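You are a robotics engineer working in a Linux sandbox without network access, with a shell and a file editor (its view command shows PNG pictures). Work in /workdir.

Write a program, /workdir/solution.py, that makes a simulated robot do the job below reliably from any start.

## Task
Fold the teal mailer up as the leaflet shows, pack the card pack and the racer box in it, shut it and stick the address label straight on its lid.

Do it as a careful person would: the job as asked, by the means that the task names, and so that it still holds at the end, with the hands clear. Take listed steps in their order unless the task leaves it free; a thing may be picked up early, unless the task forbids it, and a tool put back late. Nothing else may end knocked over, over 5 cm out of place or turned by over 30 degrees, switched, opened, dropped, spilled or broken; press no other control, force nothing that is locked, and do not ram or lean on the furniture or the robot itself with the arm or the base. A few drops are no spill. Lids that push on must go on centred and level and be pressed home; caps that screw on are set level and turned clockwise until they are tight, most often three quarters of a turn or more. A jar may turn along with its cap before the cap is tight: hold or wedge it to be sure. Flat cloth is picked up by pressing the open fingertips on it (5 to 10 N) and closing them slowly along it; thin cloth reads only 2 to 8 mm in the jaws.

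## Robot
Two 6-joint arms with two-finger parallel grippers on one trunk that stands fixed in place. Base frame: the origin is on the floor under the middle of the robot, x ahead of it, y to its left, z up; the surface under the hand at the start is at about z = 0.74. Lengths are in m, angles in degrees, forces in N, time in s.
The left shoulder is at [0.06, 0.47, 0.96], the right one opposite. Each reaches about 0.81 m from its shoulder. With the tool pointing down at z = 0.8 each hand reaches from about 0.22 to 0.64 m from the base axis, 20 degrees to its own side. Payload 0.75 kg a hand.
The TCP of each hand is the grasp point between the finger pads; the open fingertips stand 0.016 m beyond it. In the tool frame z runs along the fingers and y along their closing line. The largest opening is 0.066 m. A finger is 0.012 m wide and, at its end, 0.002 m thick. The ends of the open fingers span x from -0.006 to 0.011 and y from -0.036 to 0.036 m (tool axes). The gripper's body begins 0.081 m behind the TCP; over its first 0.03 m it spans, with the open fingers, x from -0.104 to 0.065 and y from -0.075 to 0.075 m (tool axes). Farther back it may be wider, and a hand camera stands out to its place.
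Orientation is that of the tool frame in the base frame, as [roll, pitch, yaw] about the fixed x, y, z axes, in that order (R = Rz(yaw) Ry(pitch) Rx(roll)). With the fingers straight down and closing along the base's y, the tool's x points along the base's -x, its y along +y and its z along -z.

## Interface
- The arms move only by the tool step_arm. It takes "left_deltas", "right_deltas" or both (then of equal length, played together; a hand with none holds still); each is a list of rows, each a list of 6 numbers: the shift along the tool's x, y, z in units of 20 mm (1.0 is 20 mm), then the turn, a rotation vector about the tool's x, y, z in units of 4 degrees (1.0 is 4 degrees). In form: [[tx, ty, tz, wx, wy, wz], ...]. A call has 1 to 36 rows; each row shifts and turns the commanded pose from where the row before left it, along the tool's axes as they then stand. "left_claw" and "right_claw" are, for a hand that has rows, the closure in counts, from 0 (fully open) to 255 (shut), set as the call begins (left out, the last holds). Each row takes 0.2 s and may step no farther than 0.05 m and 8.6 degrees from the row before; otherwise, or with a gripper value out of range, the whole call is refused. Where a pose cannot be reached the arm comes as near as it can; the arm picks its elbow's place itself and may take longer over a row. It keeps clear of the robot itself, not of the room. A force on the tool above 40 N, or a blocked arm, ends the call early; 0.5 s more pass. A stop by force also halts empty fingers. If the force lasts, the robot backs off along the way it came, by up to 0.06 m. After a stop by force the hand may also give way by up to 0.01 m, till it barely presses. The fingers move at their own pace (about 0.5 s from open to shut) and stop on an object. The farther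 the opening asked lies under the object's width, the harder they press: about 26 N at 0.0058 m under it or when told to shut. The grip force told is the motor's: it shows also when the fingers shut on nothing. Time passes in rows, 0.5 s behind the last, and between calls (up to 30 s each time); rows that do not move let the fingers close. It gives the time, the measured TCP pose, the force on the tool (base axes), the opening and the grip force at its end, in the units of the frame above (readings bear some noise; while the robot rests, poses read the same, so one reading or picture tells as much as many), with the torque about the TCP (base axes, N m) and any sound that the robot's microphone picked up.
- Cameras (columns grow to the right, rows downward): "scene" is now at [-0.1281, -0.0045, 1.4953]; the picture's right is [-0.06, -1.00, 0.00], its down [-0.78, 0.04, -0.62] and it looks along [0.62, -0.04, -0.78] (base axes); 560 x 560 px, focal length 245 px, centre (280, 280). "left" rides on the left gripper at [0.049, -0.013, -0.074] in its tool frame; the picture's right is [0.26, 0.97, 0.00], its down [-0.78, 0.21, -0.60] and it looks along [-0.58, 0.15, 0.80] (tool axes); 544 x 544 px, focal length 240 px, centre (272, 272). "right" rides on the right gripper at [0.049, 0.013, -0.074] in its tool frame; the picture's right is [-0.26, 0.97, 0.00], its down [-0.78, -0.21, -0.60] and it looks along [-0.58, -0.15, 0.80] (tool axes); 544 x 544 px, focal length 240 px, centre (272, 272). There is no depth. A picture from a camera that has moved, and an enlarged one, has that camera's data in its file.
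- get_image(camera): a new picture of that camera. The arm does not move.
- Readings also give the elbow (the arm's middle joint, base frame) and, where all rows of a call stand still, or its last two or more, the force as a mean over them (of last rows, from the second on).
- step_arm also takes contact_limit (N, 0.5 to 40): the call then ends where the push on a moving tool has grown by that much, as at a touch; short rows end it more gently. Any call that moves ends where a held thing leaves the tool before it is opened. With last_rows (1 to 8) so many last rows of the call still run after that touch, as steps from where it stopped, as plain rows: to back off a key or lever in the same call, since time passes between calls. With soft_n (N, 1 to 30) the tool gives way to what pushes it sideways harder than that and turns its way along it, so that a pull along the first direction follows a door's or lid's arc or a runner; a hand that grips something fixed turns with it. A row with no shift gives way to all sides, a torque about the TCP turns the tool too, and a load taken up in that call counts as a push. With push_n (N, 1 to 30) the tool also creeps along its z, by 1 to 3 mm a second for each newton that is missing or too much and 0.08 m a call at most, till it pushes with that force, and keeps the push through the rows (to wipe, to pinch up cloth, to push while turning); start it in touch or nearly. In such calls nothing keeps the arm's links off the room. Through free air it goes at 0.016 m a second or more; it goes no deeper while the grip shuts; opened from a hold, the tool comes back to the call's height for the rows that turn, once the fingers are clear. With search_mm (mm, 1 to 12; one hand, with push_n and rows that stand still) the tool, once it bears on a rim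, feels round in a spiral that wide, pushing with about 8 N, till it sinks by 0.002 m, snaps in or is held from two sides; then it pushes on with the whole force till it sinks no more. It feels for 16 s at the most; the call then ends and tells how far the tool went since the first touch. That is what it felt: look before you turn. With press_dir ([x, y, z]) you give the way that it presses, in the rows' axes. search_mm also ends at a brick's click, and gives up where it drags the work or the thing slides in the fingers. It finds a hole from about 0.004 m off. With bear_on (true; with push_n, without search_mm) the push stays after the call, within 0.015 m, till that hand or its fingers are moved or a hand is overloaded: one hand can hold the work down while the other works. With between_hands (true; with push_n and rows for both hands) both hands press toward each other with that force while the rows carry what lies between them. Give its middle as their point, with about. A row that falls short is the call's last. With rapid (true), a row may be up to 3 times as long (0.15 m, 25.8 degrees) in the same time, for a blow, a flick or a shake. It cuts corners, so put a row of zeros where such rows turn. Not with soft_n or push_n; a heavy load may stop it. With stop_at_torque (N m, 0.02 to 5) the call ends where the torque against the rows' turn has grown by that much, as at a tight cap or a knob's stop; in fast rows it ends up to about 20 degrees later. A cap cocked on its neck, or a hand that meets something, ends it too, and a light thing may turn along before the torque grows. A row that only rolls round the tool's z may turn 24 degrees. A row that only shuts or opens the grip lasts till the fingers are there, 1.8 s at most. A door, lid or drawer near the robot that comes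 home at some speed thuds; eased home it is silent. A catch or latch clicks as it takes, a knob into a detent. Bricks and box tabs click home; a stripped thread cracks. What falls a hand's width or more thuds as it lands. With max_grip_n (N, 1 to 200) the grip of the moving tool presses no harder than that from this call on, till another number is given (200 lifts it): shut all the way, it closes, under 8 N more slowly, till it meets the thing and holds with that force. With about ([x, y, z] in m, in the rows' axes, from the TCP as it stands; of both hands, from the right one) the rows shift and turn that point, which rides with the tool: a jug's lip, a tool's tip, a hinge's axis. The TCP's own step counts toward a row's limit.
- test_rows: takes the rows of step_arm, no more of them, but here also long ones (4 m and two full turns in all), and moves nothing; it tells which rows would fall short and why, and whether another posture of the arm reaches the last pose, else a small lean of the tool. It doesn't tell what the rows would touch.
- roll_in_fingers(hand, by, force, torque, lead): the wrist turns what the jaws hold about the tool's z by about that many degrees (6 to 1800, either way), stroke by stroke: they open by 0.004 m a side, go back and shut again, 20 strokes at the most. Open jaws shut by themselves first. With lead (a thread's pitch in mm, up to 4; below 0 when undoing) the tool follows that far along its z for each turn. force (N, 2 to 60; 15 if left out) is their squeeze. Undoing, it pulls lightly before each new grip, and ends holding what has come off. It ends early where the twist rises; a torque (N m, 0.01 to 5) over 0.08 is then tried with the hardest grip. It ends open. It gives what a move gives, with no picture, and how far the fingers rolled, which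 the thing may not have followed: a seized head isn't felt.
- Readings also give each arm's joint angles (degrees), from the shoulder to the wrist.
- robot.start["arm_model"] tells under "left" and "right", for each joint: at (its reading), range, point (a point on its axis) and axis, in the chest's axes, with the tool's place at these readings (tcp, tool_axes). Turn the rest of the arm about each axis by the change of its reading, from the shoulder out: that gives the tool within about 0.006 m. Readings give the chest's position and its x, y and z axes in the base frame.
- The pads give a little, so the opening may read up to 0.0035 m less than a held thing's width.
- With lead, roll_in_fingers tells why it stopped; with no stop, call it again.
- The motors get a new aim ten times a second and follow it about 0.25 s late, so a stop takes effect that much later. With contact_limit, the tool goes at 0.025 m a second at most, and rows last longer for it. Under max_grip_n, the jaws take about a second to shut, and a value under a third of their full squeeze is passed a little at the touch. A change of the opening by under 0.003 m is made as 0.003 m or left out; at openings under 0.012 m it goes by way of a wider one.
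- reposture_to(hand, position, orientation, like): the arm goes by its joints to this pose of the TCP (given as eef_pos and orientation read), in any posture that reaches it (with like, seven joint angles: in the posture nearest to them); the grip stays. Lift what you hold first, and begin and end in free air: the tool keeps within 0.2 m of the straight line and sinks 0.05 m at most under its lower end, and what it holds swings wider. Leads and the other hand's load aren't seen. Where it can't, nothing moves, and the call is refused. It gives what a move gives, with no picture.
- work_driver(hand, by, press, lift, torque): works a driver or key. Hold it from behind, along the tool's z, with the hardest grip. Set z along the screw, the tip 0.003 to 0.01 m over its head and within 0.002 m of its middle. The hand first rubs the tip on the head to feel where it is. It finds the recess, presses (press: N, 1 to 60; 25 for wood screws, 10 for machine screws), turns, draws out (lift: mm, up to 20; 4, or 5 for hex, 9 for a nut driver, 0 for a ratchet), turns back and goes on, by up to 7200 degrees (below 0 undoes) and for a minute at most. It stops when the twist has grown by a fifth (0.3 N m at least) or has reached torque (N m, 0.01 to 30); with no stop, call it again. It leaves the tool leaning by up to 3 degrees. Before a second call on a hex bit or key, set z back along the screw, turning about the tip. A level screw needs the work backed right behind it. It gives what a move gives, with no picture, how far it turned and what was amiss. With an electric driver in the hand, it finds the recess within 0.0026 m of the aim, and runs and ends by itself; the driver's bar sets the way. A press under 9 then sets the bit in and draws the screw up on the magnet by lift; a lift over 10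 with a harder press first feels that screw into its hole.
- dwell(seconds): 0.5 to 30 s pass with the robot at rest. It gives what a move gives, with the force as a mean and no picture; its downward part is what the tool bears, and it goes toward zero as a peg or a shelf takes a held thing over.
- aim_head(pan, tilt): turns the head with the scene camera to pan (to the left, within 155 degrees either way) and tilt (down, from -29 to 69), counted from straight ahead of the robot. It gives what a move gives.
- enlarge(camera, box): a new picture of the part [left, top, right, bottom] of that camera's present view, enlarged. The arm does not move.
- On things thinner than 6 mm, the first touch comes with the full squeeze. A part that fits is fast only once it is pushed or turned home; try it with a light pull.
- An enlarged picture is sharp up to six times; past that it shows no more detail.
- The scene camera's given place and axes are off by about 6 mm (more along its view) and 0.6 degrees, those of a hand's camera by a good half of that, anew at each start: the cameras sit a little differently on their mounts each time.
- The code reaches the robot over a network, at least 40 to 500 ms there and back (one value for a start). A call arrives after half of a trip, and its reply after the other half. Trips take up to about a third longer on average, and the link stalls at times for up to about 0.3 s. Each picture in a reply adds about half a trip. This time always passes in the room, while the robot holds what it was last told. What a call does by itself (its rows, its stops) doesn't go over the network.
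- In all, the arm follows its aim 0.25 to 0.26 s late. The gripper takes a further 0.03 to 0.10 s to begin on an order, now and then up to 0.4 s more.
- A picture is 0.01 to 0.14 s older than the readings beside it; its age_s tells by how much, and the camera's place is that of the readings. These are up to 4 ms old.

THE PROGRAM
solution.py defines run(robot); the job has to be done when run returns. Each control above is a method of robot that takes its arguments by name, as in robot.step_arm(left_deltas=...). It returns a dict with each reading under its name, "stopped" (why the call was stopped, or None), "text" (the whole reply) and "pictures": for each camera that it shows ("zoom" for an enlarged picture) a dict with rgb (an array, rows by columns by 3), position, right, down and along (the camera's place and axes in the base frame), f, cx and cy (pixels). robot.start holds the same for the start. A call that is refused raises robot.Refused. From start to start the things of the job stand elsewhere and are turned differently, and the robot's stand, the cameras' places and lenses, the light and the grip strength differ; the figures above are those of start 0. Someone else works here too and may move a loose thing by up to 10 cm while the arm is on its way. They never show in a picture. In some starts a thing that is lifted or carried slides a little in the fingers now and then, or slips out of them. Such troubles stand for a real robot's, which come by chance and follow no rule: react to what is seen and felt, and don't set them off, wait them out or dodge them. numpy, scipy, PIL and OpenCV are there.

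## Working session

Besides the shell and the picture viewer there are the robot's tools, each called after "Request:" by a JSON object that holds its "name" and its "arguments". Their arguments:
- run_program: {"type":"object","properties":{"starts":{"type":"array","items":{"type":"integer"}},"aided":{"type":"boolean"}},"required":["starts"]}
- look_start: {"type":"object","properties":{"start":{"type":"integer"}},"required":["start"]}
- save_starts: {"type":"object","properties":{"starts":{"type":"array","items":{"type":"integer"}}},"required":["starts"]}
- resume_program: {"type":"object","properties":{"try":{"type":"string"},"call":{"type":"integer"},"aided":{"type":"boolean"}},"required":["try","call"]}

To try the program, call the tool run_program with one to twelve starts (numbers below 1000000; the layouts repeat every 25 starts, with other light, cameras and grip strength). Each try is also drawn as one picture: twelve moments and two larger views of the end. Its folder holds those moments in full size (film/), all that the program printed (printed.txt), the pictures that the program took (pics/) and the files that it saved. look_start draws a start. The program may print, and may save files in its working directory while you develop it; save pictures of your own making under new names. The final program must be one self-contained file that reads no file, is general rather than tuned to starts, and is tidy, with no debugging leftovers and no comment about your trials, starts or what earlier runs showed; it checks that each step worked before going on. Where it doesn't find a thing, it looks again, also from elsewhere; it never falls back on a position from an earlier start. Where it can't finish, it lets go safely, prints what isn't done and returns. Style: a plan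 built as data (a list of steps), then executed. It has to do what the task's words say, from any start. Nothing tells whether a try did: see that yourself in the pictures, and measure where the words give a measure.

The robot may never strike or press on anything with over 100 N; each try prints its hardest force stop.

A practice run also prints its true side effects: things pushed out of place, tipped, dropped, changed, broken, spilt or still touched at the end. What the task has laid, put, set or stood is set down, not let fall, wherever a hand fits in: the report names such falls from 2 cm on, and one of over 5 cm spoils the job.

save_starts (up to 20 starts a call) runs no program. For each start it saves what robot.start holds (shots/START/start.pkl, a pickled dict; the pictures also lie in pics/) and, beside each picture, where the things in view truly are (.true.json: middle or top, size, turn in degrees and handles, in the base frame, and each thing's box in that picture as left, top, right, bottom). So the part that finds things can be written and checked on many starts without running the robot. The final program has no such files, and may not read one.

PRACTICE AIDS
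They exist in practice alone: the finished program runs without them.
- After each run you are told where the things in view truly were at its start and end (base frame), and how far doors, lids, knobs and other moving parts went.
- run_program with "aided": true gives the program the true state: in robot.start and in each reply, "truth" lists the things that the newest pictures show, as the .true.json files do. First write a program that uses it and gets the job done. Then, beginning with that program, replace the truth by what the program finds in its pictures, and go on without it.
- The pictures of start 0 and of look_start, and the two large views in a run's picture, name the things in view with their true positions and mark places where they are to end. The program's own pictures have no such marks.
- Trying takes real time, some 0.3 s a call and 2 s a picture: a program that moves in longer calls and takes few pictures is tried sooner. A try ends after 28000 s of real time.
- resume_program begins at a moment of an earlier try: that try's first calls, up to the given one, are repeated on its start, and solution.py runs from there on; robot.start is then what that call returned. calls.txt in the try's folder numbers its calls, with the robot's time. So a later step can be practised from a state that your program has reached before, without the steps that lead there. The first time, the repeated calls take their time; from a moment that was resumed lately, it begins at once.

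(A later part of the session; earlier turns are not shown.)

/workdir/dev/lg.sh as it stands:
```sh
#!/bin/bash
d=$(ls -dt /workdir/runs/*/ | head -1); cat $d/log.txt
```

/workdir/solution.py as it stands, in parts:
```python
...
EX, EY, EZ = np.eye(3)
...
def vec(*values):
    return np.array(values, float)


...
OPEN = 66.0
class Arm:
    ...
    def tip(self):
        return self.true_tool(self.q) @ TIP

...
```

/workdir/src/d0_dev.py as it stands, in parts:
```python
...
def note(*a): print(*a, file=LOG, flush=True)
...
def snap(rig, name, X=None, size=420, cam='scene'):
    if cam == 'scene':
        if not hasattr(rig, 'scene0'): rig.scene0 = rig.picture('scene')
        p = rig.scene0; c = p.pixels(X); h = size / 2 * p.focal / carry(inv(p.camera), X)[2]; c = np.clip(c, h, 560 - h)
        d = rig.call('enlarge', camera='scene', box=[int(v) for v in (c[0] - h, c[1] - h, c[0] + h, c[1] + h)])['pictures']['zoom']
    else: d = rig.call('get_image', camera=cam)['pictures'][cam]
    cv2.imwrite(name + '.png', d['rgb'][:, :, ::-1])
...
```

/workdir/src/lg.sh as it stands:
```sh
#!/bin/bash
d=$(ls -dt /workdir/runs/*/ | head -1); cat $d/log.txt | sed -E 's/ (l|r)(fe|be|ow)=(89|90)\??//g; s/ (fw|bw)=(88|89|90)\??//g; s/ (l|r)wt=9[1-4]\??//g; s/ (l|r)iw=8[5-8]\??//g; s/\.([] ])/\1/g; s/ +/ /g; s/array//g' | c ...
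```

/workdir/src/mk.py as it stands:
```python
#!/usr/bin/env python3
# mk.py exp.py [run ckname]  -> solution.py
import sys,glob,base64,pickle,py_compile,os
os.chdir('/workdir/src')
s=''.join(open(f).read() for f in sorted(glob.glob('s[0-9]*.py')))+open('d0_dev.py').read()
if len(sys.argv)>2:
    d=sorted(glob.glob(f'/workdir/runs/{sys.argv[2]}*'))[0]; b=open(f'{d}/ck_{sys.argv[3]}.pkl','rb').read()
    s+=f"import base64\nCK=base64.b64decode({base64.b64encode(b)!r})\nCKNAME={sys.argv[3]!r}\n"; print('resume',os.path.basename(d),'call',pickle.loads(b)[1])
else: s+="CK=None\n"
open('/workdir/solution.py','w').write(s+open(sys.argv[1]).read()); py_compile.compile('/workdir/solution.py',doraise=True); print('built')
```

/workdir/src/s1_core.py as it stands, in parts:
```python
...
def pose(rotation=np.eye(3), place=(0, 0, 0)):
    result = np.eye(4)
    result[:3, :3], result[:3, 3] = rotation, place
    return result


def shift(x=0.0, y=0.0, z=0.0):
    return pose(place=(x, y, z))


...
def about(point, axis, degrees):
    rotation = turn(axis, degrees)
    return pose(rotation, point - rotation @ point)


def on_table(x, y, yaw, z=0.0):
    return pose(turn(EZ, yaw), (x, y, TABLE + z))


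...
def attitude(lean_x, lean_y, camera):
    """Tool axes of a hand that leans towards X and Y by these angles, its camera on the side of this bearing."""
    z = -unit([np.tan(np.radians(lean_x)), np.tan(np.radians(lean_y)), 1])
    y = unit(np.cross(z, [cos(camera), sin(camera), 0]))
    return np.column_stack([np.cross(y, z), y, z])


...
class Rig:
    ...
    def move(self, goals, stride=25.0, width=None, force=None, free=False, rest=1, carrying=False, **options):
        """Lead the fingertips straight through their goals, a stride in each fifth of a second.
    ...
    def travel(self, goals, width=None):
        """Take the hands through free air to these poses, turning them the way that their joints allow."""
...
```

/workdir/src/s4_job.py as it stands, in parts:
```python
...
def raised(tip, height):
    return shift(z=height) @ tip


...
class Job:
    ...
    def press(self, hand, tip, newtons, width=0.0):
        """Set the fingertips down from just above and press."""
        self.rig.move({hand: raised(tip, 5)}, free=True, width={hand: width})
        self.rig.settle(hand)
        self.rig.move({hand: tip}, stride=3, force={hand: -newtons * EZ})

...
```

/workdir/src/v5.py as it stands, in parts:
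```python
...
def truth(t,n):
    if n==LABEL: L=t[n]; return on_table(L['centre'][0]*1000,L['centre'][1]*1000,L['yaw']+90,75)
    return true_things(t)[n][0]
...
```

```bash
cd /workdir; df -h . | tail -1; du -sh runs; ls runs/074_start13/pics | head -8; ls runs/074_start13/pics | wc -l; cat runs/074_start13/pics/$(ls runs/074_start13/pics | grep json | tail -2 | head -1) | cut -c1-400; cd src; cat > x15.py <<'E'
@guarded
def run(job):
    rig=job.rig; L=rig.robot.truth['address label']; c=vec(*L['centre'])*1000; f=on_table(c[0],c[1],L['yaw']+90,75)
    def tell(n):
        snap(rig,n,c+(50,0,-20),260); a=rig.arm['right']
        note(n,*[rig.robot.truth[k][q] for k in ('address label','label feeder') if k in rig.robot.truth for q in ('centre','yaw','tilt')],a.tip[:3,3].round(),a.force)
    G=f@pose(attitude(0,0,-180),(58,0,0))
    rig.travel({'right':raised(G,80)},{'right':OPEN})
    for i,(n,d,yaw) in enumerate(((8,15,0),(14,15,8))):
        job.press('right',G,n,OPEN); tell(f'a{i}')
        end=shift(d)@about(G[:3,3],EZ,yaw)@G
        rig.move({'right':end},stride=4,force={'right':-n*EZ+n*.6*EX},rest=3); tell(f'b{i}')
        rig.move({'right':end}); rig.move({'right':raised(end,30)}); tell(f'c{i}')
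        L=rig.robot.truth['address label']; G=on_table(L['centre'][0]*1000,L['centre'][1]*1000,L['yaw']+90,75)@pose(attitude(0,0,-180),(58,0,0))
E
python3 mk.py x15.py 071 shut
```

```text
/dev/vda        252G  3.0G   79G   4% /
1.5G	runs
855_zoom.json
855_zoom.png
860_scene.json
860_scene.png
861_zoom.json
861_zoom.png
863_zoom.json
863_zoom.png
48
{"position": [-0.1287, 0.002, 1.4944], "right": [0.0262, -0.9997, 0.0], "down": [-0.7913, -0.0207, -0.6111], "along": [0.6109, 0.016, -0.7915], "f": 2573.1, "cx": 205.7, "cy": 171.4, "age_s": 0.097}
resume 071_start13 call 782
built
```

Request:
{"name": "resume_program", "arguments": {"try": "071_start13", "call": 782, "aided": true}}

```text
start 13: the program ran to its end; ended at 1414 s after 21 calls; force stops 0; side effects: none; picture: runs/075_start13/film.png
truly, at the start (base frame, m): teal mailer middle [0.348, 0.0, 0.741], turned -90.0 degrees; card pack middle [0.345, 0.323, 0.758], turned -6.0 degrees; teal mailer inside top [0.352, 0.0, 0.743], turned -90.0 degrees; racer box middle [0.365, 0.452, 0.76], turned -13.0 degrees; address label middle [0.278, -0.348, 0.815], turned -99.0 degrees; teal mailer right outer wall middle [0.347, -0.126, 0.741], turned to -0.0 degrees (shut 90.0, open 0.0); teal mailer left inner wall middle [0.348, 0.197, 0.741], turned to 0.0 degrees (shut 90.0, open 0.0); teal mailer right wall top middle [0.347, -0.162, 0.741], turned to 0.0 degrees (shut 90.0, open 0.0); teal mailer right front ear middle [0.26, -0.115, 0.741], turned to -0.0 degrees (shut 90.0, open 0.0); teal mailer left wall top middle [0.348, 0.162, 0.741], turned to 0.0 degrees (shut 90.0, open 0.0); teal mailer right back ear middle [0.435, -0.115, 0.741], turned to 0.0 degrees (shut 90.0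, open 0.0); teal mailer right inner wall middle [0.347, -0.197, 0.741], turned to 0.0 degrees (shut 90.0, open 0.0); teal mailer left outer wall middle [0.348, 0.126, 0.741], turned to -0.0 degrees (shut 90.0, open 0.0); teal mailer front wall middle [0.259, 0.0, 0.741], turned to 0.0 degrees (shut 90.0, open 0.0); teal mailer back wall middle [0.437, 0.0, 0.741], turned to -0.0 degrees (shut 90.0, open 0.0); teal mailer left back ear middle [0.436, 0.115, 0.741], turned to 0.0 degrees (shut 90.0, open 0.0)
truly, at the end (base frame, m): address label middle [0.278, -0.348, 0.815], turned -99.0 degrees; label feeder middle [0.319, -0.355, 0.777], turned -99.0 degrees; order board middle [0.355, 0.392, 0.744], turned -9.0 degrees; teal mailer left wall top middle [0.398, 0.102, 0.806], turned to 93.6 degrees (shut 90.0, open 0.0); teal mailer left outer wall middle [0.398, 0.105, 0.774], turned to 89.6 degrees (shut 90.0, open 0.0); teal mailer left lid wing middle [0.399, 0.094, 0.78], turned to 89.1 degrees (shut 90.0, open 0.0); teal mailer right wall top middle [0.393, -0.078, 0.807], turned to 82.5 degrees (shut 90.0, open 0.0); teal mailer right outer wall middle [0.393, -0.082, 0.774], turned to 89.6 degrees (shut 90.0, open 0.0); teal mailer right inner wall middle [0.393, -0.075, 0.775], turned to 96.8 degrees (shut 90.0, open 0.0); teal mailer lid middle [0.396, 0.012, 0.804], turned to 91.5 degrees (shut 90.0, open 0.0); teal mailer front wall middle [0.339, 0.013, 0.774], turned to 89.4 degrees (shut 90.0, open 0.0); teal mailer tuck flap middle [0.342, 0.013, 0.773], turned to 88.1 degrees (shut 90.0, open 0.0); teal mailer back wall middle [0.452, 0.01, 0.774], turned to 90.9 degrees (shut 90.0, open 0.0); red t-shirt middle [0.703, -0.541, 0.772], its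 own corners (two of the hem, then the upper outer ends) [[0.624, -0.545, 0.741], [0.696, -0.537, 0.741], [0.752, -0.639, 0.741], [0.648, -0.464, 0.741]], the middle of its top edge [0.787, -0.564, 0.745], 20% lying open
truly, parts that move: teal mailer right outer wall turns from 90 (shut) to 0 (open) degrees: -0 at the start, -0 to 89.6 on the way, 89.6 at the end; teal mailer left inner wall turns from 90 (shut) to 0 (open) degrees: 0 at the start, 0 to 85.8 on the way, 85.8 at the end; teal mailer right wall top turns from 90 (shut) to 0 (open) degrees: 0 at the start, 0 to 82.5 on the way, 82.5 at the end; teal mailer right front ear turns from 90 (shut) to 0 (open) degrees: -0 at the start, -0 to 89.5 on the way, 89.5 at the end; teal mailer left wall top turns from 90 (shut) to 0 (open) degrees: 0 at the start, 0 to 93.6 on the way, 93.6 at the end; teal mailer right back ear turns from 90 (shut) to 0 (open) degrees: 0 at the start, 0 to 0 on the way, 0 at the end; teal mailer right inner wall turns from 90 (shut) to 0 (open) degrees: 0 at the start, 0 to 96.8 on the way, 96.8 at the end; teal mailer left outer wall turns from 90 (shut) to 0 (open) degrees: -0 at the start, -0 to 89.6 on the way, 89.6 at the end
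```

```bash
cd /workdir/src; ./lg.sh
```

```text
a0 [0.278, -0.348, 0.815] -99.0 0 [0.319, -0.355, 0.777] -99.0 0 [ 333 -357 815] [-2.1 -1.1 25.5]
b0 [0.278, -0.348, 0.815] -99.0 0 [0.319, -0.355, 0.777] -99.0 0 [ 350 -354 815] [-11.48 -1.63 14 ]
c0 [0.278, -0.348, 0.815] -99.0 0 [0.319, -0.355, 0.777] -99.0 0 [ 349 -357 844] [-1.2 0.6 -7.4]
a1 [0.278, -0.348, 0.815] -99.0 0 [0.319, -0.355, 0.777] -99.0 0 [ 332 -358 815] [-3.7 -3 34.5]
b1 [0.278, -0.348, 0.815] -99.0 0 [0.319, -0.355, 0.777] -99.0 0 [ 353 -355 815] [-14.44 -2.76 20.78]
c1 [0.278, -0.348, 0.815] -99.0 0 [0.319, -0.355, 0.777] -99.0 0 [ 349 -358 844] [-0.4 -0.4 -7.5]
```

```bash
cd /workdir; ls; wc -l src/*; cat src/s1_core.py
```

```text
__pycache__
dev
pics
runs
shots
solution.py
src
start0
tmp1.py
tmp2.py
v
    95 src/d0_dev.py
     7 src/dry.py
     2 src/lg.sh
   143 src/lib.py
    10 src/mk.py
    11 src/mont.py
    21 src/o1.py
     6 src/o10.py
    24 src/o11.py
    13 src/o12.py
    24 src/o13.py
    13 src/o14.py
    15 src/o15.py
    28 src/o16.py
    18 src/o17.py
    26 src/o18.py
    12 src/o2.py
    15 src/o3.py
    12 src/o4.py
     9 src/o5.py
     9 src/o6.py
    23 src/o7.py
    21 src/o8.py
    13 src/o9.py
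     9 src/q.py
   415 src/s1_core.py
   201 src/s2_model.py
   121 src/s2b_track.py
   149 src/s2c_things.py
    96 src/s3_cal.py
   521 src/s4_job.py
     8 src/v0.py
     6 src/v1.py
    15 src/v2.py
     9 src/v3.py
    24 src/v4.py
    16 src/v5.py
    26 src/vl.py
    12 src/x1.py
     9 src/x10.py
     3 src/x11.py
    24 src/x12.py
    19 src/x13.py
    49 src/x14.py
    14 src/x15.py
    19 src/x2.py
     3 src/x3.py
    16 src/x4.py
    11 src/x5.py
     4 src/x6.py
    11 src/x7.py
    17 src/x8.py
    30 src/x9.py
    37 src/xb.py
     6 src/xr.py
  2470 total
"""Fold the teal mailer, pack it, shut it and label it.

Lengths are in mm and angles in degrees unless a name says otherwise. The mailer's own frame has its
origin under the middle of its floor, X towards the lid, Y to the left and Z up.
"""
import itertools

import cv2
import numpy as np
from scipy.ndimage import binary_fill_holes, map_coordinates
from scipy.optimize import least_squares, minimize
from scipy.spatial.transform import Rotation

TABLE = 740.0
HANDS = ('left', 'right')
SIDE = {'left': 1, 'right': -1}
OTHER = {'left': 'right', 'right': 'left'}
EX, EY, EZ = np.eye(3)
inv = np.linalg.inv
norm = np.linalg.norm


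class Setback(Exception):
    """A step went wrong in a way that another attempt may mend."""


class Slip(Setback):
    """What was between the fingers has left them."""


# ---------------------------------------------------------------- geometry

def vec(*values):
    return np.array(values, float)


def sin(degrees):
    return np.sin(np.radians(degrees))


def cos(degrees):
    return np.cos(np.radians(degrees))


def wrap(degrees, period=360):
    return (degrees + period / 2) % period - period / 2


def unit(v):
    return np.asarray(v, float) / norm(v)


def spin(rotvec):
    """Rotation matrix of a rotation vector in radians."""
    return cv2.Rodrigues(np.asarray(rotvec, float))[0]


def rotvec_of(rotation):
    return Rotation.from_matrix(rotation[:3, :3]).as_rotvec()


def turn(axis, degrees):
    return spin(unit(axis) * np.radians(degrees))


def pose(rotation=np.eye(3), place=(0, 0, 0)):
    result = np.eye(4)
    result[:3, :3], result[:3, 3] = rotation, place
    return result


def shift(x=0.0, y=0.0, z=0.0):
    return pose(place=(x, y, z))


def nudge(six):
    """Pose of a shift in mm followed by a rotation vector in degrees."""
    return pose(spin(np.radians(six[3:])), six[:3])


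def about(point, axis, degrees):
    rotation = turn(axis, degrees)
    return pose(rotation, point - rotation @ point)


def on_table(x, y, yaw, z=0.0):
    return pose(turn(EZ, yaw), (x, y, TABLE + z))


def yaw_of(frame):
    return np.degrees(np.arctan2(frame[1, 0], frame[0, 0]))


def carry(frame, points):
    return np.asarray(points, float) @ frame[:3, :3].T + frame[:3, 3]


def gap(a, b):
    """Distance and angle between two poses."""
    return norm(a[:3, 3] - b[:3, 3]), np.degrees(norm(rotvec_of(a[:3, :3].T @ b[:3, :3])))


def between(a, b, share):
    rotation = a[:3, :3] @ spin(share * rotvec_of(a[:3, :3].T @ b[:3, :3]))
    return pose(rotation, a[:3, 3] + share * (b[:3, 3] - a[:3, 3]))


def pieces(a, b, stride, twist):
    distance, angle = gap(a, b)
    return max(1, int(np.ceil(max(distance / stride, angle / twist) - 1e-6)))


def attitude(lean_x, lean_y, camera):
    """Tool axes of a hand that leans towards X and Y by these angles, its camera on the side of this bearing."""
    z = -unit([np.tan(np.radians(lean_x)), np.tan(np.radians(lean_y)), 1])
    y = unit(np.cross(z, [cos(camera), sin(camera), 0]))
    return np.column_stack([np.cross(y, z), y, z])


# ---------------------------------------------------------------- arms

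TIP = shift(3.7, 0, 16)            # the point between the ends of the fingers, in the tool frame
OPEN = 66.0


class Arm:
    """One arm: its kinematics, the errors found in them, and the lag that friction gives its joints."""

    JOINTS = [0, 1, 3, 4, 5, 6]
    STIFFNESS = vec(110, 190, 170, 30, 60, 15) * 1000
    SAG = vec(0, 2.35, 1.3, 6, 3, 0)              # degrees for each metre that the hand's weight hangs out
    PLAY = vec(0.17, 0.01, -0.03, 0.15, 0.17, 0.19)
    EASY = np.radians([45, 15, 80, 0, 70, 0])

    def __init__(self, name, start):
        model = {key: np.array(value, float) for key, value in start['arm_model'][name].items()
                 if key in ('at', 'range', 'point', 'axis', 'tcp', 'tool_axes')}
        chest = vec(*start['chest position'])
        self.name = name
        self.zero = np.radians(model['at'][self.JOINTS])
        self.limits = np.radians(model['range'][self.JOINTS])
        self.points = (model['point'][self.JOINTS] + chest) * 1000
        self.axes = np.array([unit(axis) for axis in model['axis'][self.JOINTS]])
        self.tool = pose(Rotation.from_matrix(model['tool_axes'].T).as_matrix(), (model['tcp'] + chest) * 1000)
        self.base, self.offsets = np.eye(4), np.zeros(6)
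        self.extra_sag, self.extra_play = np.zeros(6), np.zeros(6)
        self.read(start)
        self.mount = inv(self.told) @ Picture(start['pictures'][name]).camera
        self.restart()

    def chain(self, q):
        """Tool pose and Jacobian at these joint angles."""
        frame, axes, points = np.eye(4), [], []
        for axis, point, angle in zip(self.axes, self.points, q - self.zero):
            axes.append(frame[:3, :3] @ axis)
            points.append(carry(frame, point))
            rotation = spin(axis * angle)
            frame = frame @ pose(rotation, point - rotation @ point)
        frame = frame @ self.tool
        return frame, np.vstack([np.cross(axes, frame[:3, 3] - np.array(points)).T, np.transpose(axes)])

    def solve(self, target, q):
        """Joint angles near q that give this tool pose, and what they miss it by."""
        weights = vec(1, 1, 1, 200, 200, 200)
        for _ in range(60):
            frame, jacobian = self.chain(q)
            error = np.r_[target[:3, 3] - frame[:3, 3], rotvec_of(target @ inv(frame))] * weights
            if norm(error) < 0.01:
                break
            jacobian = jacobian * weights[:, None]
            step = jacobian.T @ np.linalg.solve(jacobian @ jacobian.T + 10 * np.eye(6), error)
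            q = q + step / max(1, np.abs(step).max() / 0.3)
        return q, norm(error)

    def true_tool(self, q):
        return self.base @ self.chain(q + self.offsets)[0]

    @property
    def tip(self):
        return self.true_tool(self.q) @ TIP

    @property
    def flipped(self):
        return self.q[4] < 0

    def joints_for(self, tip, near=None, flipped=False):
        """Motor angles that bring the fingertips to this pose: near the given ones, or with the wrist bent this way."""
        q, miss = self.solve(inv(self.base) @ tip @ inv(TIP), self.EASY if near is None else near + self.offsets)
        if near is None:
            q = wrap(q, 2 * np.pi)
            if (q[4] < 0) != flipped:
                q = self.solve(inv(self.base) @ tip @ inv(TIP),
                               wrap(q * vec(1, 1, 1, 1, -1, 1) + vec(0, 0, 0, np.pi, 0, np.pi), 2 * np.pi))[0]
        q = q - self.offsets
        if miss > 1 or np.minimum(q - self.limits[:, 0], self.limits[:, 1] - q).min() < np.radians(1):
            raise Setback(f'the {self.name} hand cannot reach {tip[:3, 3].round()}')
        return q

    def reaches(self, *path, flipped=False):
        q = None
        try:
            for tip in path:
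                q = self.joints_for(tip, q, flipped)
        except Setback:
            return False
        return True

    def read(self, reply):
        reading = {key[len(self.name) + 1:]: value for key, value in reply.items() if key.startswith(self.name + '_')}
        rotation = Rotation.from_euler('xyz', reading['orientation'], degrees=True).as_matrix()
        self.told = pose(rotation, vec(*reading['eef_pos']) * 1000)
        self.q = self.solve(self.told, np.radians(reading['joint angles'])[self.JOINTS])[0]
        self.force = vec(*reading.get('mean force', reading['force']))
        self.width = reading['width'] * 1000

    def restart(self, command=None):
        """Take the present place as the goal, as the robot does after a stop."""
        self.command = self.told if command is None else command
        self.aim = self.solve(self.command, self.q)[0]
        self.goal, self.synced = self.tip, command is not None

    def lag(self, q):
        """By how much the joints hang under their aims, and by how much more friction holds them back."""
        frame, jacobian = self.chain(q)
        lever = (jacobian[2] - 120 * np.cross(jacobian[3:].T, frame[:3, 2])[:, 2]) / 1000
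        return (np.radians(self.SAG * lever) + self.extra_sag,
                np.radians(self.PLAY + 1.6 * np.abs(lever)) + self.extra_play)

    def aims_along(self, path, force):
        """Motor aims that lead the fingertips along the path in spite of friction, pushing with this force."""
        sag, play = self.lag(self.q)
        drag = np.clip((self.aim - self.q - sag) / play, -1, 1)
        q, aims, self.run = self.q, [], np.zeros(6)
        for tip in path:
            step = self.joints_for(tip, q) - q
            q = q + step
            self.run = np.where(step * self.run < 0, step, self.run + step)
            drag = np.clip(drag + step / np.radians(0.04), -1, 1)
            sag, play = self.lag(q)
            push = force(tip) if callable(force) else force
            aims.append(q + sag + play * drag + self.chain(q)[1][:3].T @ push / self.STIFFNESS)
        return aims

    def learn_lag(self):
        """After a move through free air, note by how much each joint has stayed behind its aim."""
        sag, play = self.lag(self.q)
        way = np.sign(self.run) * (np.abs(self.run) > np.radians(0.08))
        surprise = np.clip(self.aim - self.q - sag - play * way, -0.01, 0.01) * np.abs(way)
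        self.extra_sag += 0.4 * surprise
        self.extra_play = np.clip(self.extra_play + 0.06 * surprise * way, -0.001, 0.004)


class Rig:
    """Both arms and the cameras, moved by true fingertip poses."""

    def __init__(self, robot):
        self.robot = robot
        self.arm = {hand: Arm(hand, robot.start) for hand in HANDS}
        self.heard = ''

    def call(self, control, **arguments):
        try:
            reply = getattr(self.robot, control)(**arguments)
        except self.robot.Refused as refusal:
            raise Setback(f'{control} was refused: {refusal}')
        if 'left_eef_pos' in reply:
            for arm in self.arm.values():
                arm.read(reply)
        self.heard += ' '.join(line for line in reply['text'].splitlines() if 'click' in line)
        return reply

    @staticmethod
    def in_step(starts, goals, stride, twist):
        """Cut the hands' ways through their goals into equally many short pieces."""
        ways = {hand: [starts[hand]] for hand in goals}
        for i in range(max(map(len, goals.values()))):
            ends = {hand: (ways[hand][-1], goals[hand][min(i, len(goals[hand]) - 1)]) for hand in goals}
            count = max(pieces(*pair, stride, twist) for pair in ends.values())
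            for hand, pair in ends.items():
                ways[hand] += [between(*pair, (k + 1) / count) for k in range(count)]
        return ways

    def move(self, goals, stride=25.0, width=None, force=None, free=False, rest=1, carrying=False, **options):
        """Lead the fingertips straight through their goals, a stride in each fifth of a second.

        goals, width and force are given by hand; free says that the move ends in free air. Unless something is
        being carried, the move goes on when card slips out of the fingers.
        """
        goals = {hand: goal if isinstance(goal, list) else [goal] for hand, goal in goals.items()}
        ways = self.in_step({hand: self.arm[hand].goal for hand in goals}, goals, stride, 6.5)
        aims = {hand: self.arm[hand].aims_along(way[1:], (force or {}).get(hand, np.zeros(3)))
                for hand, way in ways.items()}
        joints = np.hstack([[self.arm[hand].aim, *aims[hand]] for hand in goals])
        joints = np.vstack([np.linspace(a, b, int(np.degrees(np.abs(b - a).max()) / 10) + 2)[1:]
                            for a, b in zip(joints, joints[1:])])
        commands = self.in_step({hand: self.arm[hand].command for hand in goals},
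                                {hand: [self.arm[hand].chain(q)[0] for q in joints[:, 6 * i:6 * i + 6]]
                                 for i, hand in enumerate(goals)}, 49, 8.4)
        try:
            self.play({hand: way + way[-1:] * rest for hand, way in commands.items()}, width or {}, options)
        except Slip:
            if carrying:
                raise
            reached = np.argmin([sum(sum(gap(way[i], self.arm[hand].tip)) for hand, way in ways.items())
                                 for i in range(max(map(len, ways.values())) - 1)])
            return self.move({hand: way[reached + 1:] for hand, way in ways.items()}, stride, width, force, free, rest,
                             **options)
        for hand in goals:
            arm = self.arm[hand]
            arm.command, arm.aim, arm.goal = commands[hand][-1], aims[hand][-1], ways[hand][-1]
            if free and arm.synced:
                arm.learn_lag()

    def play(self, commands, width, options):
        rows = {}
        for hand, way in commands.items():
            steps = [inv(a) @ b for a, b in zip(way, way[1:])]
            rows[hand] = [np.r_[step[:3, 3] / 20, np.degrees(rotvec_of(step)) / 4].tolist() for step in steps]
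        claws = {f'{hand}_claw': int(round(255 * (1 - opening / OPEN))) for hand, opening in width.items()}
        for first in range(0, max(map(len, rows.values())), 36):
            deltas = {f'{hand}_deltas': rows[hand][first:first + 36] for hand in rows}
            reply = self.call('step_arm', **deltas, **claws, **options)
            trouble = reply['stopped'] or next((key for key in reply if 'out of reach' in key), None)
            if trouble:
                note('trouble', {hand: (np.degrees(self.arm[hand].q).round(), gap(self.arm[hand].told, commands[hand][min(first + 36, len(commands[hand]) - 1)])) for hand in rows})  # dev
                for hand in rows:
                    self.arm[hand].restart()
                raise (Slip if 'held thing' in trouble else Setback)(f'a move was stopped: {trouble}')

    def grip(self, hand, width, rest=4, **options):
        self.play({hand: [self.arm[hand].command] * (rest + 1)}, {hand: width}, options)

    def settle(self, *hands, within=0.7):
        for _ in range(3):
            late = {hand: self.arm[hand].goal for hand in hands
                    if gap(self.arm[hand].tip, self.arm[hand].goal)[0] > within}
            if not late:
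                break
            self.move(late, free=True)

    def insist(self, hand, push, most, within=2.5):
        """Push harder and harder, up to this many newtons, till the fingertips have got to their goal."""
        arm = self.arm[hand]
        for _ in range(4):
            short = (arm.goal - arm.tip)[:3, 3]
            note('insist', short.round(1), push.round(1))  # dev
            if norm(short) < within:
                break
            jacobian = arm.chain(arm.q)[1][:3]
            push = push + 0.7 * np.linalg.solve(jacobian / arm.STIFFNESS @ jacobian.T, short)
            push = push * min(1, most / norm(push))
            self.move({hand: arm.goal}, force={hand: push}, rest=2)
        return push

    def travel(self, goals, width=None):
        """Take the hands through free air to these poses, turning them the way that their joints allow."""
        ends = {hand: (self.arm[hand].q, self.arm[hand].joints_for(goal, flipped=self.arm[hand].flipped))
                for hand, goal in goals.items()}
        count = max(int(np.degrees(np.abs(b - a).max()) / 6) + 1 for a, b in ends.values())
        ways = {}
        for hand, (a, b) in ends.items():
            arm, ways[hand] = self.arm[hand], []
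            for share in np.linspace(0, 1, count + 1)[1:]:
                place = between(arm.goal, goals[hand], share)[:3, 3]
                ways[hand].append(pose((arm.true_tool(a + share * (b - a)) @ TIP)[:3, :3], place))
        self.move(ways, stride=35, width=width, free=True)

    def anchor(self, hand, tip, flipped=False):
        """Go to a pose in free air by its absolute place, after which the robot's aim is known exactly."""
        arm = self.arm[hand]
        q = arm.joints_for(tip, flipped=flipped)
        tool = arm.chain(q)[0]
        self.call('reposture_to', hand=hand, position=(tool[:3, 3] / 1000).tolist(),
                  orientation=Rotation.from_matrix(tool[:3, :3]).as_euler('xyz', degrees=True).tolist(),
                  like=np.insert(np.degrees(q), 2, 0).tolist())
        arm.restart(tool)

    def picture(self, camera):
        picture = Picture(self.call('get_image', camera=camera)['pictures'][camera])
        if camera in HANDS:
            arm = self.arm[camera]
            picture.q, picture.camera = arm.q, arm.true_tool(arm.q) @ arm.mount
        return picture


class Picture:
    """A picture with the pose and lens of its camera."""

    def __init__(self, data):
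        self.rgb = np.asarray(data['rgb'], np.float32)
        self.focal, self.centre = data['f'], vec(data['cx'], data['cy'])
        axes = np.column_stack([data['right'], data['down'], data['along']])
        self.camera = pose(Rotation.from_matrix(axes).as_matrix(), vec(*data['position']) * 1000)
        smooth = cv2.GaussianBlur(self.rgb, (0, 0), 0.6)
        red, green, blue = smooth.transpose(2, 0, 1)
        self.hsv = cv2.cvtColor(smooth, cv2.COLOR_RGB2HSV).transpose(2, 0, 1)
        self.light = green
        self.teal = (np.minimum(green, 1.3 * blue) + np.minimum(blue, 1.3 * green)) / 2 - red
        self.tint = (np.minimum(green, blue) - red) / (np.maximum(green, blue) + 15)
        card = (self.tint > 0.25).astype(np.uint8)
        self.dim = 0.55 * np.percentile(green, 85)
        plain = (np.maximum(red, green) > self.dim) & (self.tint < 0.12)
        self.evidence = (card * 1.0 - plain * (1 - cv2.dilate(card, np.ones((7, 7)))))[::2, ::2]

    def pixels(self, points, camera=None):
        local = carry(inv(self.camera if camera is None else camera), points)
        return local[..., :2] / np.maximum(local[..., 2:], 1.0) * self.focal + self.centre

    def rays(self, pixels):
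        flat = (np.asarray(pixels) - self.centre) / self.focal
        return np.concatenate([flat, np.ones_like(flat[..., :1])], -1) @ self.camera[:3, :3].T

    @staticmethod
    def sample(layer, pixels, outside=np.nan):
        return map_coordinates(layer, [pixels[..., 1] - 0.5, pixels[..., 0] - 0.5], order=1, cval=outside)
```

```bash
cd /workdir; cat src/s2_model.py
```

```text
# ---------------------------------------------------------------- the mailer and how it is seen

CARD = 3.0


class Panel:
    """A convex piece of card, hinged to its parent along the side from its last corner to its first."""

    def __init__(self, parent, corners, creases=()):
        self.parent = parent
        self.corners = np.array(corners, float)
        sides = np.roll(self.corners, -1, 0) - self.corners
        normals = np.column_stack([sides[:, 1], -sides[:, 0]]) / norm(sides, axis=1)[:, None]
        self.normals = normals * np.sign(normals[0] @ (self.corners[0] - self.corners.mean(0)))
        self.bounds = (self.normals * self.corners).sum(1)
        self.hinge = np.r_[self.corners[0], CARD / 2]
        self.axis = np.cross(EZ, np.r_[self.normals[-1], 0])
        marks = [(*(self.corners[i] + side * share), *self.normals[i], i not in creases and i != len(sides) - 1)
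                 for i, side in enumerate(sides) if norm(side) > 8
                 for share in np.linspace(0, 1, int(norm(side) / 5) + 3)[1:-1]]
        self.marks = np.array(marks)            # points on the outline: place, outward normal, whether it is cut


def mailer_panels():
    def whole(half):
        return half + [(x, -y) for x, y in reversed(half)]

    panels = {
        'floor': Panel(None, whole([(-56.5, 93.2), (56.5, 93.2)]), (0, 1, 2)),
        'front wall': Panel('floor', whole([(-56.5, 90), (-121.4, 90)]), (0, 2)),
        'back wall': Panel('floor', whole([(56.5, 90), (121.4, 90)]), (0, 1, 2)),
        'lid': Panel('back wall', whole([(121.4, 82), (231.4, 82)]), (0, 1, 2)),
        'tuck flap': Panel('lid', whole([(231.4, 77.4), (273, 77.4), (281.3, 74.3), (287.1, 68.6), (291.3, 57)])),
    }
    ear = [(60, 90), (60.4, 138.3), (63, 142.5), (103.8, 142.5), (117.8, 116.3), (119.6, 90)]
    wing = [(125.8, 82), (127.1, 93), (132.2, 104), (140.1, 114), (153.1, 125.8), (171, 138.2), (206.1, 138.2),
            (225.5, 82)]
    for hand, side in SIDE.items():
        for name, parent, corners, creases in (
                ('front ear', 'front wall', [(-x, y) for x, y in ear], ()),
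                ('back ear', 'back wall', ear, ()),
                ('outer wall', 'floor', [(-57.9, 93.2), (-57.9, 158.2), (57.9, 158.2), (57.9, 93.2)], (1,)),
                ('wall top', f'{hand} outer wall', [(-54, 158.2), (-54, 165), (54, 165), (54, 158.2)], (1,)),
                ('inner wall', f'{hand} wall top', [(-54, 165), (-50.9, 228.7), (50.9, 228.7), (54, 165)], ()),
                ('wing', 'lid', wing, ())):
            panels[f'{hand} {name}'] = Panel(parent, [(x, y * side) for x, y in corners], creases)
    return panels


PANELS = mailer_panels()


class Mailer:
    """Where the mailer lies and how far each of its creases is folded."""

    def __init__(self, x, y, yaw, angles=None):
        self.place = vec(x, y, yaw)
        self.angles = dict.fromkeys(PANELS, 0.0) | (angles or {})

    @property
    def frame(self):
        return on_table(*self.place)

    def changed(self, move=(0, 0, 0), angles=None):
        return Mailer(*(self.place + move), self.angles | (angles or {}))

    def frames(self):
        frames = {None: self.frame}
        for name, panel in PANELS.items():
            frames[name] = frames[panel.parent] @ about(panel.hinge, panel.axis, self.angles[name])
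        return np.array([frames[name] for name in PANELS])

    def spot(self, panel, point):
        """Where a point, given as it lies on the flat blank, has gone with its panel."""
        return carry(self.frames()[list(PANELS).index(panel)], point)

    def holds(self, point):
        return (np.abs(carry(inv(self.frame), point)[:2]) < (56, 86)).all()

    def footprint(self):
        """Corners of each panel in the world."""
        return [carry(frame, np.c_[panel.corners, np.zeros(len(panel.corners))])
                for frame, panel in zip(self.frames(), PANELS.values())]

    def depth(self, eye, rays):
        """How many ray lengths from the eye each ray meets a face of the card."""
        nearest = np.full(len(rays), np.inf)
        for frame, panel in zip(self.frames(), PANELS.values()):
            origin, way = (eye - frame[:3, 3]) @ frame[:3, :3], rays @ frame[:3, :3]
            reach = (CARD * (origin[2] > 0) - origin[2]) / np.where(np.abs(way[:, 2]) < 1e-9, 1e-9, way[:, 2])
            spots = origin[:2] + way[:, :2] * reach[:, None]
            inside = (spots @ panel.normals.T < panel.bounds + 0.3).all(1) & (reach > 0)
            nearest = np.where(inside, np.minimum(nearest, reach), nearest)
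        return nearest


class Outline:
    """The points of a mailer's outline that a picture should show as an edge of its teal faces."""

    def __init__(self, mailer, picture, only=None):
        self.picture = picture
        eye, frames, rows = picture.camera[:3, 3], mailer.frames(), []
        for i, (name, panel) in enumerate(PANELS.items()):
            local = carry(inv(frames[i]), eye)
            if (only is None or name in only) and abs(local[2]) > 0.12 * norm(local - panel.hinge):
                level = CARD * (local[2] > 0)
                rows += [(i, x, y, level, nx, ny, 0, cut) for x, y, nx, ny, cut in panel.marks]
        rows = np.array(rows).reshape(-1, 8)
        self.panel, self.local = rows[:, 0].astype(int), rows[:, 1:4]
        points = self.points(frames)
        outward = np.einsum('nij,nj->ni', frames[self.panel, :3, :3], rows[:, 4:7])
        along = np.einsum('nij,nj->ni', frames[self.panel, :3, :3], np.cross(EZ, rows[:, 4:7]))
        pixels = picture.pixels(points)
        tangent = picture.pixels(points + along) - pixels
        normal = np.column_stack([tangent[:, 1], -tangent[:, 0]]) / (norm(tangent, axis=1)[:, None] + 1e-9)
        normal *= np.sign((normal * (picture.pixels(points + outward) - pixels)).sum(1))[:, None]
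        distance = carry(inv(picture.camera), points)[:, 2]
        beyond = [picture.rays(pixels + normal * (least + past * picture.focal / np.maximum(distance, 20))[:, None])
                  for least, past in ((0.2, 0.5), (1, 1.2), (2, 2.5))]
        depths = mailer.depth(eye, np.vstack([points - eye, *beyond])).reshape(4, -1)
        unhidden = depths[0] > 1 - 1.5 / np.maximum(distance, 5)
        edge_on_view = (rows[:, 7] > 0) & (((eye - points) * outward).sum(1) > 0.35 * norm(eye - points, axis=1))
        keep = (distance > 25) & unhidden & (np.isinf(depths[1:]).all(0) | edge_on_view & (depths[1:3] > distance + 2).all(0))
        keep &= ((pixels > 6) & (pixels < vec(*picture.teal.shape[::-1]) - 6)).all(1)
        self.panel, self.local, self.normal, self.expected = self.panel[keep], self.local[keep], normal[keep], pixels[keep]

    def points(self, frames):
        return np.einsum('nij,nj->ni', frames[self.panel, :3, :3], self.local) + frames[self.panel, :3, 3]

    def search(self, reach):
        """Look across the outline, this many pixels either way, for the place where the teal ends."""
        steps = np.arange(-reach - 3, reach + 3.1, 0.5)
        line = self.expected[:, None] + self.normal[:, None] * steps[:, None]
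        teal, tint, light = (Picture.sample(layer, line) for layer in
                             (self.picture.teal, self.picture.tint, self.picture.light))
        with np.errstate(invalid='ignore'):
            drop = teal[:, 4:-8] - teal[:, 8:-4]
            real = (tint[:, 1:-11] > 0.2) & (drop > 0.3 * teal[:, 1:-11]) & (light[:, 11:-1] > 0.45 * light[:, 1:-11])
        score = np.where(real, drop, 0) * (1 - 0.4 * np.abs(steps[6:-6]) / reach)
        best, each = score.argmax(1), np.arange(len(score))
        window = np.stack([teal[each, best + k] for k in range(2, 11)], 1)
        share = np.clip((window - window[:, -1:]) / (window[:, :1] - window[:, -1:] + 1e-6), 0, 1)
        offset = steps[best + 2] + (share.sum(1) - 0.5) * 0.5
        self.found = (score[each, best] > 7) & np.isfinite(offset)
        self.seen = self.expected + self.normal * np.nan_to_num(offset)[:, None]
        return self

    def misfit(self, frames, camera=None):
        pixels = self.picture.pixels(self.points(frames), camera)
        return ((pixels - self.seen) * self.normal).sum(1)[self.found]


def robust_fit(residuals, count, scale, prior=None, rounds=3):
    """A few reweighted Gauss-Newton rounds from zero. Returns the values and their information matrix."""
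    x = np.zeros(count)
    pull = np.diag(1 / np.asarray(prior if prior is not None else [1e3] * count, float) ** 2)
    base = residuals(x)
    jacobian = np.column_stack([(residuals(step * 0.01) - base) / 0.01 for step in np.eye(count)])
    for _ in range(rounds):
        now = residuals(x)
        weighted = jacobian.T / (scale ** 2 + now ** 2)
        information = weighted @ jacobian
        x = x - np.linalg.solve(information + pull, weighted @ now + pull @ x)
    return x, information


def find_flat(picture):
    """Search the whole table top in a picture for the flat blank."""
    cell, size = 4.0, 161
    x, y = np.meshgrid(np.arange(-150, 900, cell), np.arange(-700, 700, cell), indexing='ij')
    tint = Picture.sample(picture.tint, picture.pixels(np.stack([x, y, np.full_like(x, TABLE + CARD)], -1)))
    light = Picture.sample(picture.light, picture.pixels(np.stack([x, y, np.full_like(x, TABLE + CARD)], -1)))
    evidence = (np.nan_to_num(tint) > 0.25) * 1.0 - ((np.nan_to_num(tint) < 0.12) & (np.nan_to_num(light) > 90))
    best = (-np.inf, None)
    for yaw in range(-180, 180, 3):
        shape = np.zeros((size, size), np.uint8)
        for corners in Mailer(0, 0, yaw).footprint():
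            cv2.fillConvexPoly(shape, np.round(corners[:, 1::-1] / cell + size // 2).astype(np.int32), 1)
        score = cv2.matchTemplate(evidence.astype(np.float32), shape.astype(np.float32), cv2.TM_CCORR) / shape.sum()
        i, j = np.unravel_index(score.argmax(), score.shape)
        if score[i, j] > best[0]:
            best = (score[i, j], Mailer(x[i + size // 2, 0], y[0, j + size // 2], yaw))
    if best[0] < 0.4:
        raise Setback('the flat mailer is not in view')
    return best[1]


def fit_camera(mailer, picture, reaches=(30, 20, 12, 6, 4, 3)):
    """Move the picture's camera to where the known mailer says it was. Returns the information on that pose."""
    frames = mailer.frames()
    for reach in reaches:
        outline = Outline(mailer, picture).search(reach)
        if outline.found.sum() < 40:
            return None
        x, information = robust_fit(lambda x: outline.misfit(frames, picture.camera @ nudge(x)), 6,
                                    max(0.4, reach / 5), [20, 20, 20, 5, 5, 5])
        picture.camera = picture.camera @ nudge(x)
    close = np.abs(outline.misfit(frames)) < 0.8
    return information if close.sum() > 60 and close.mean() > 0.75 else None
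```

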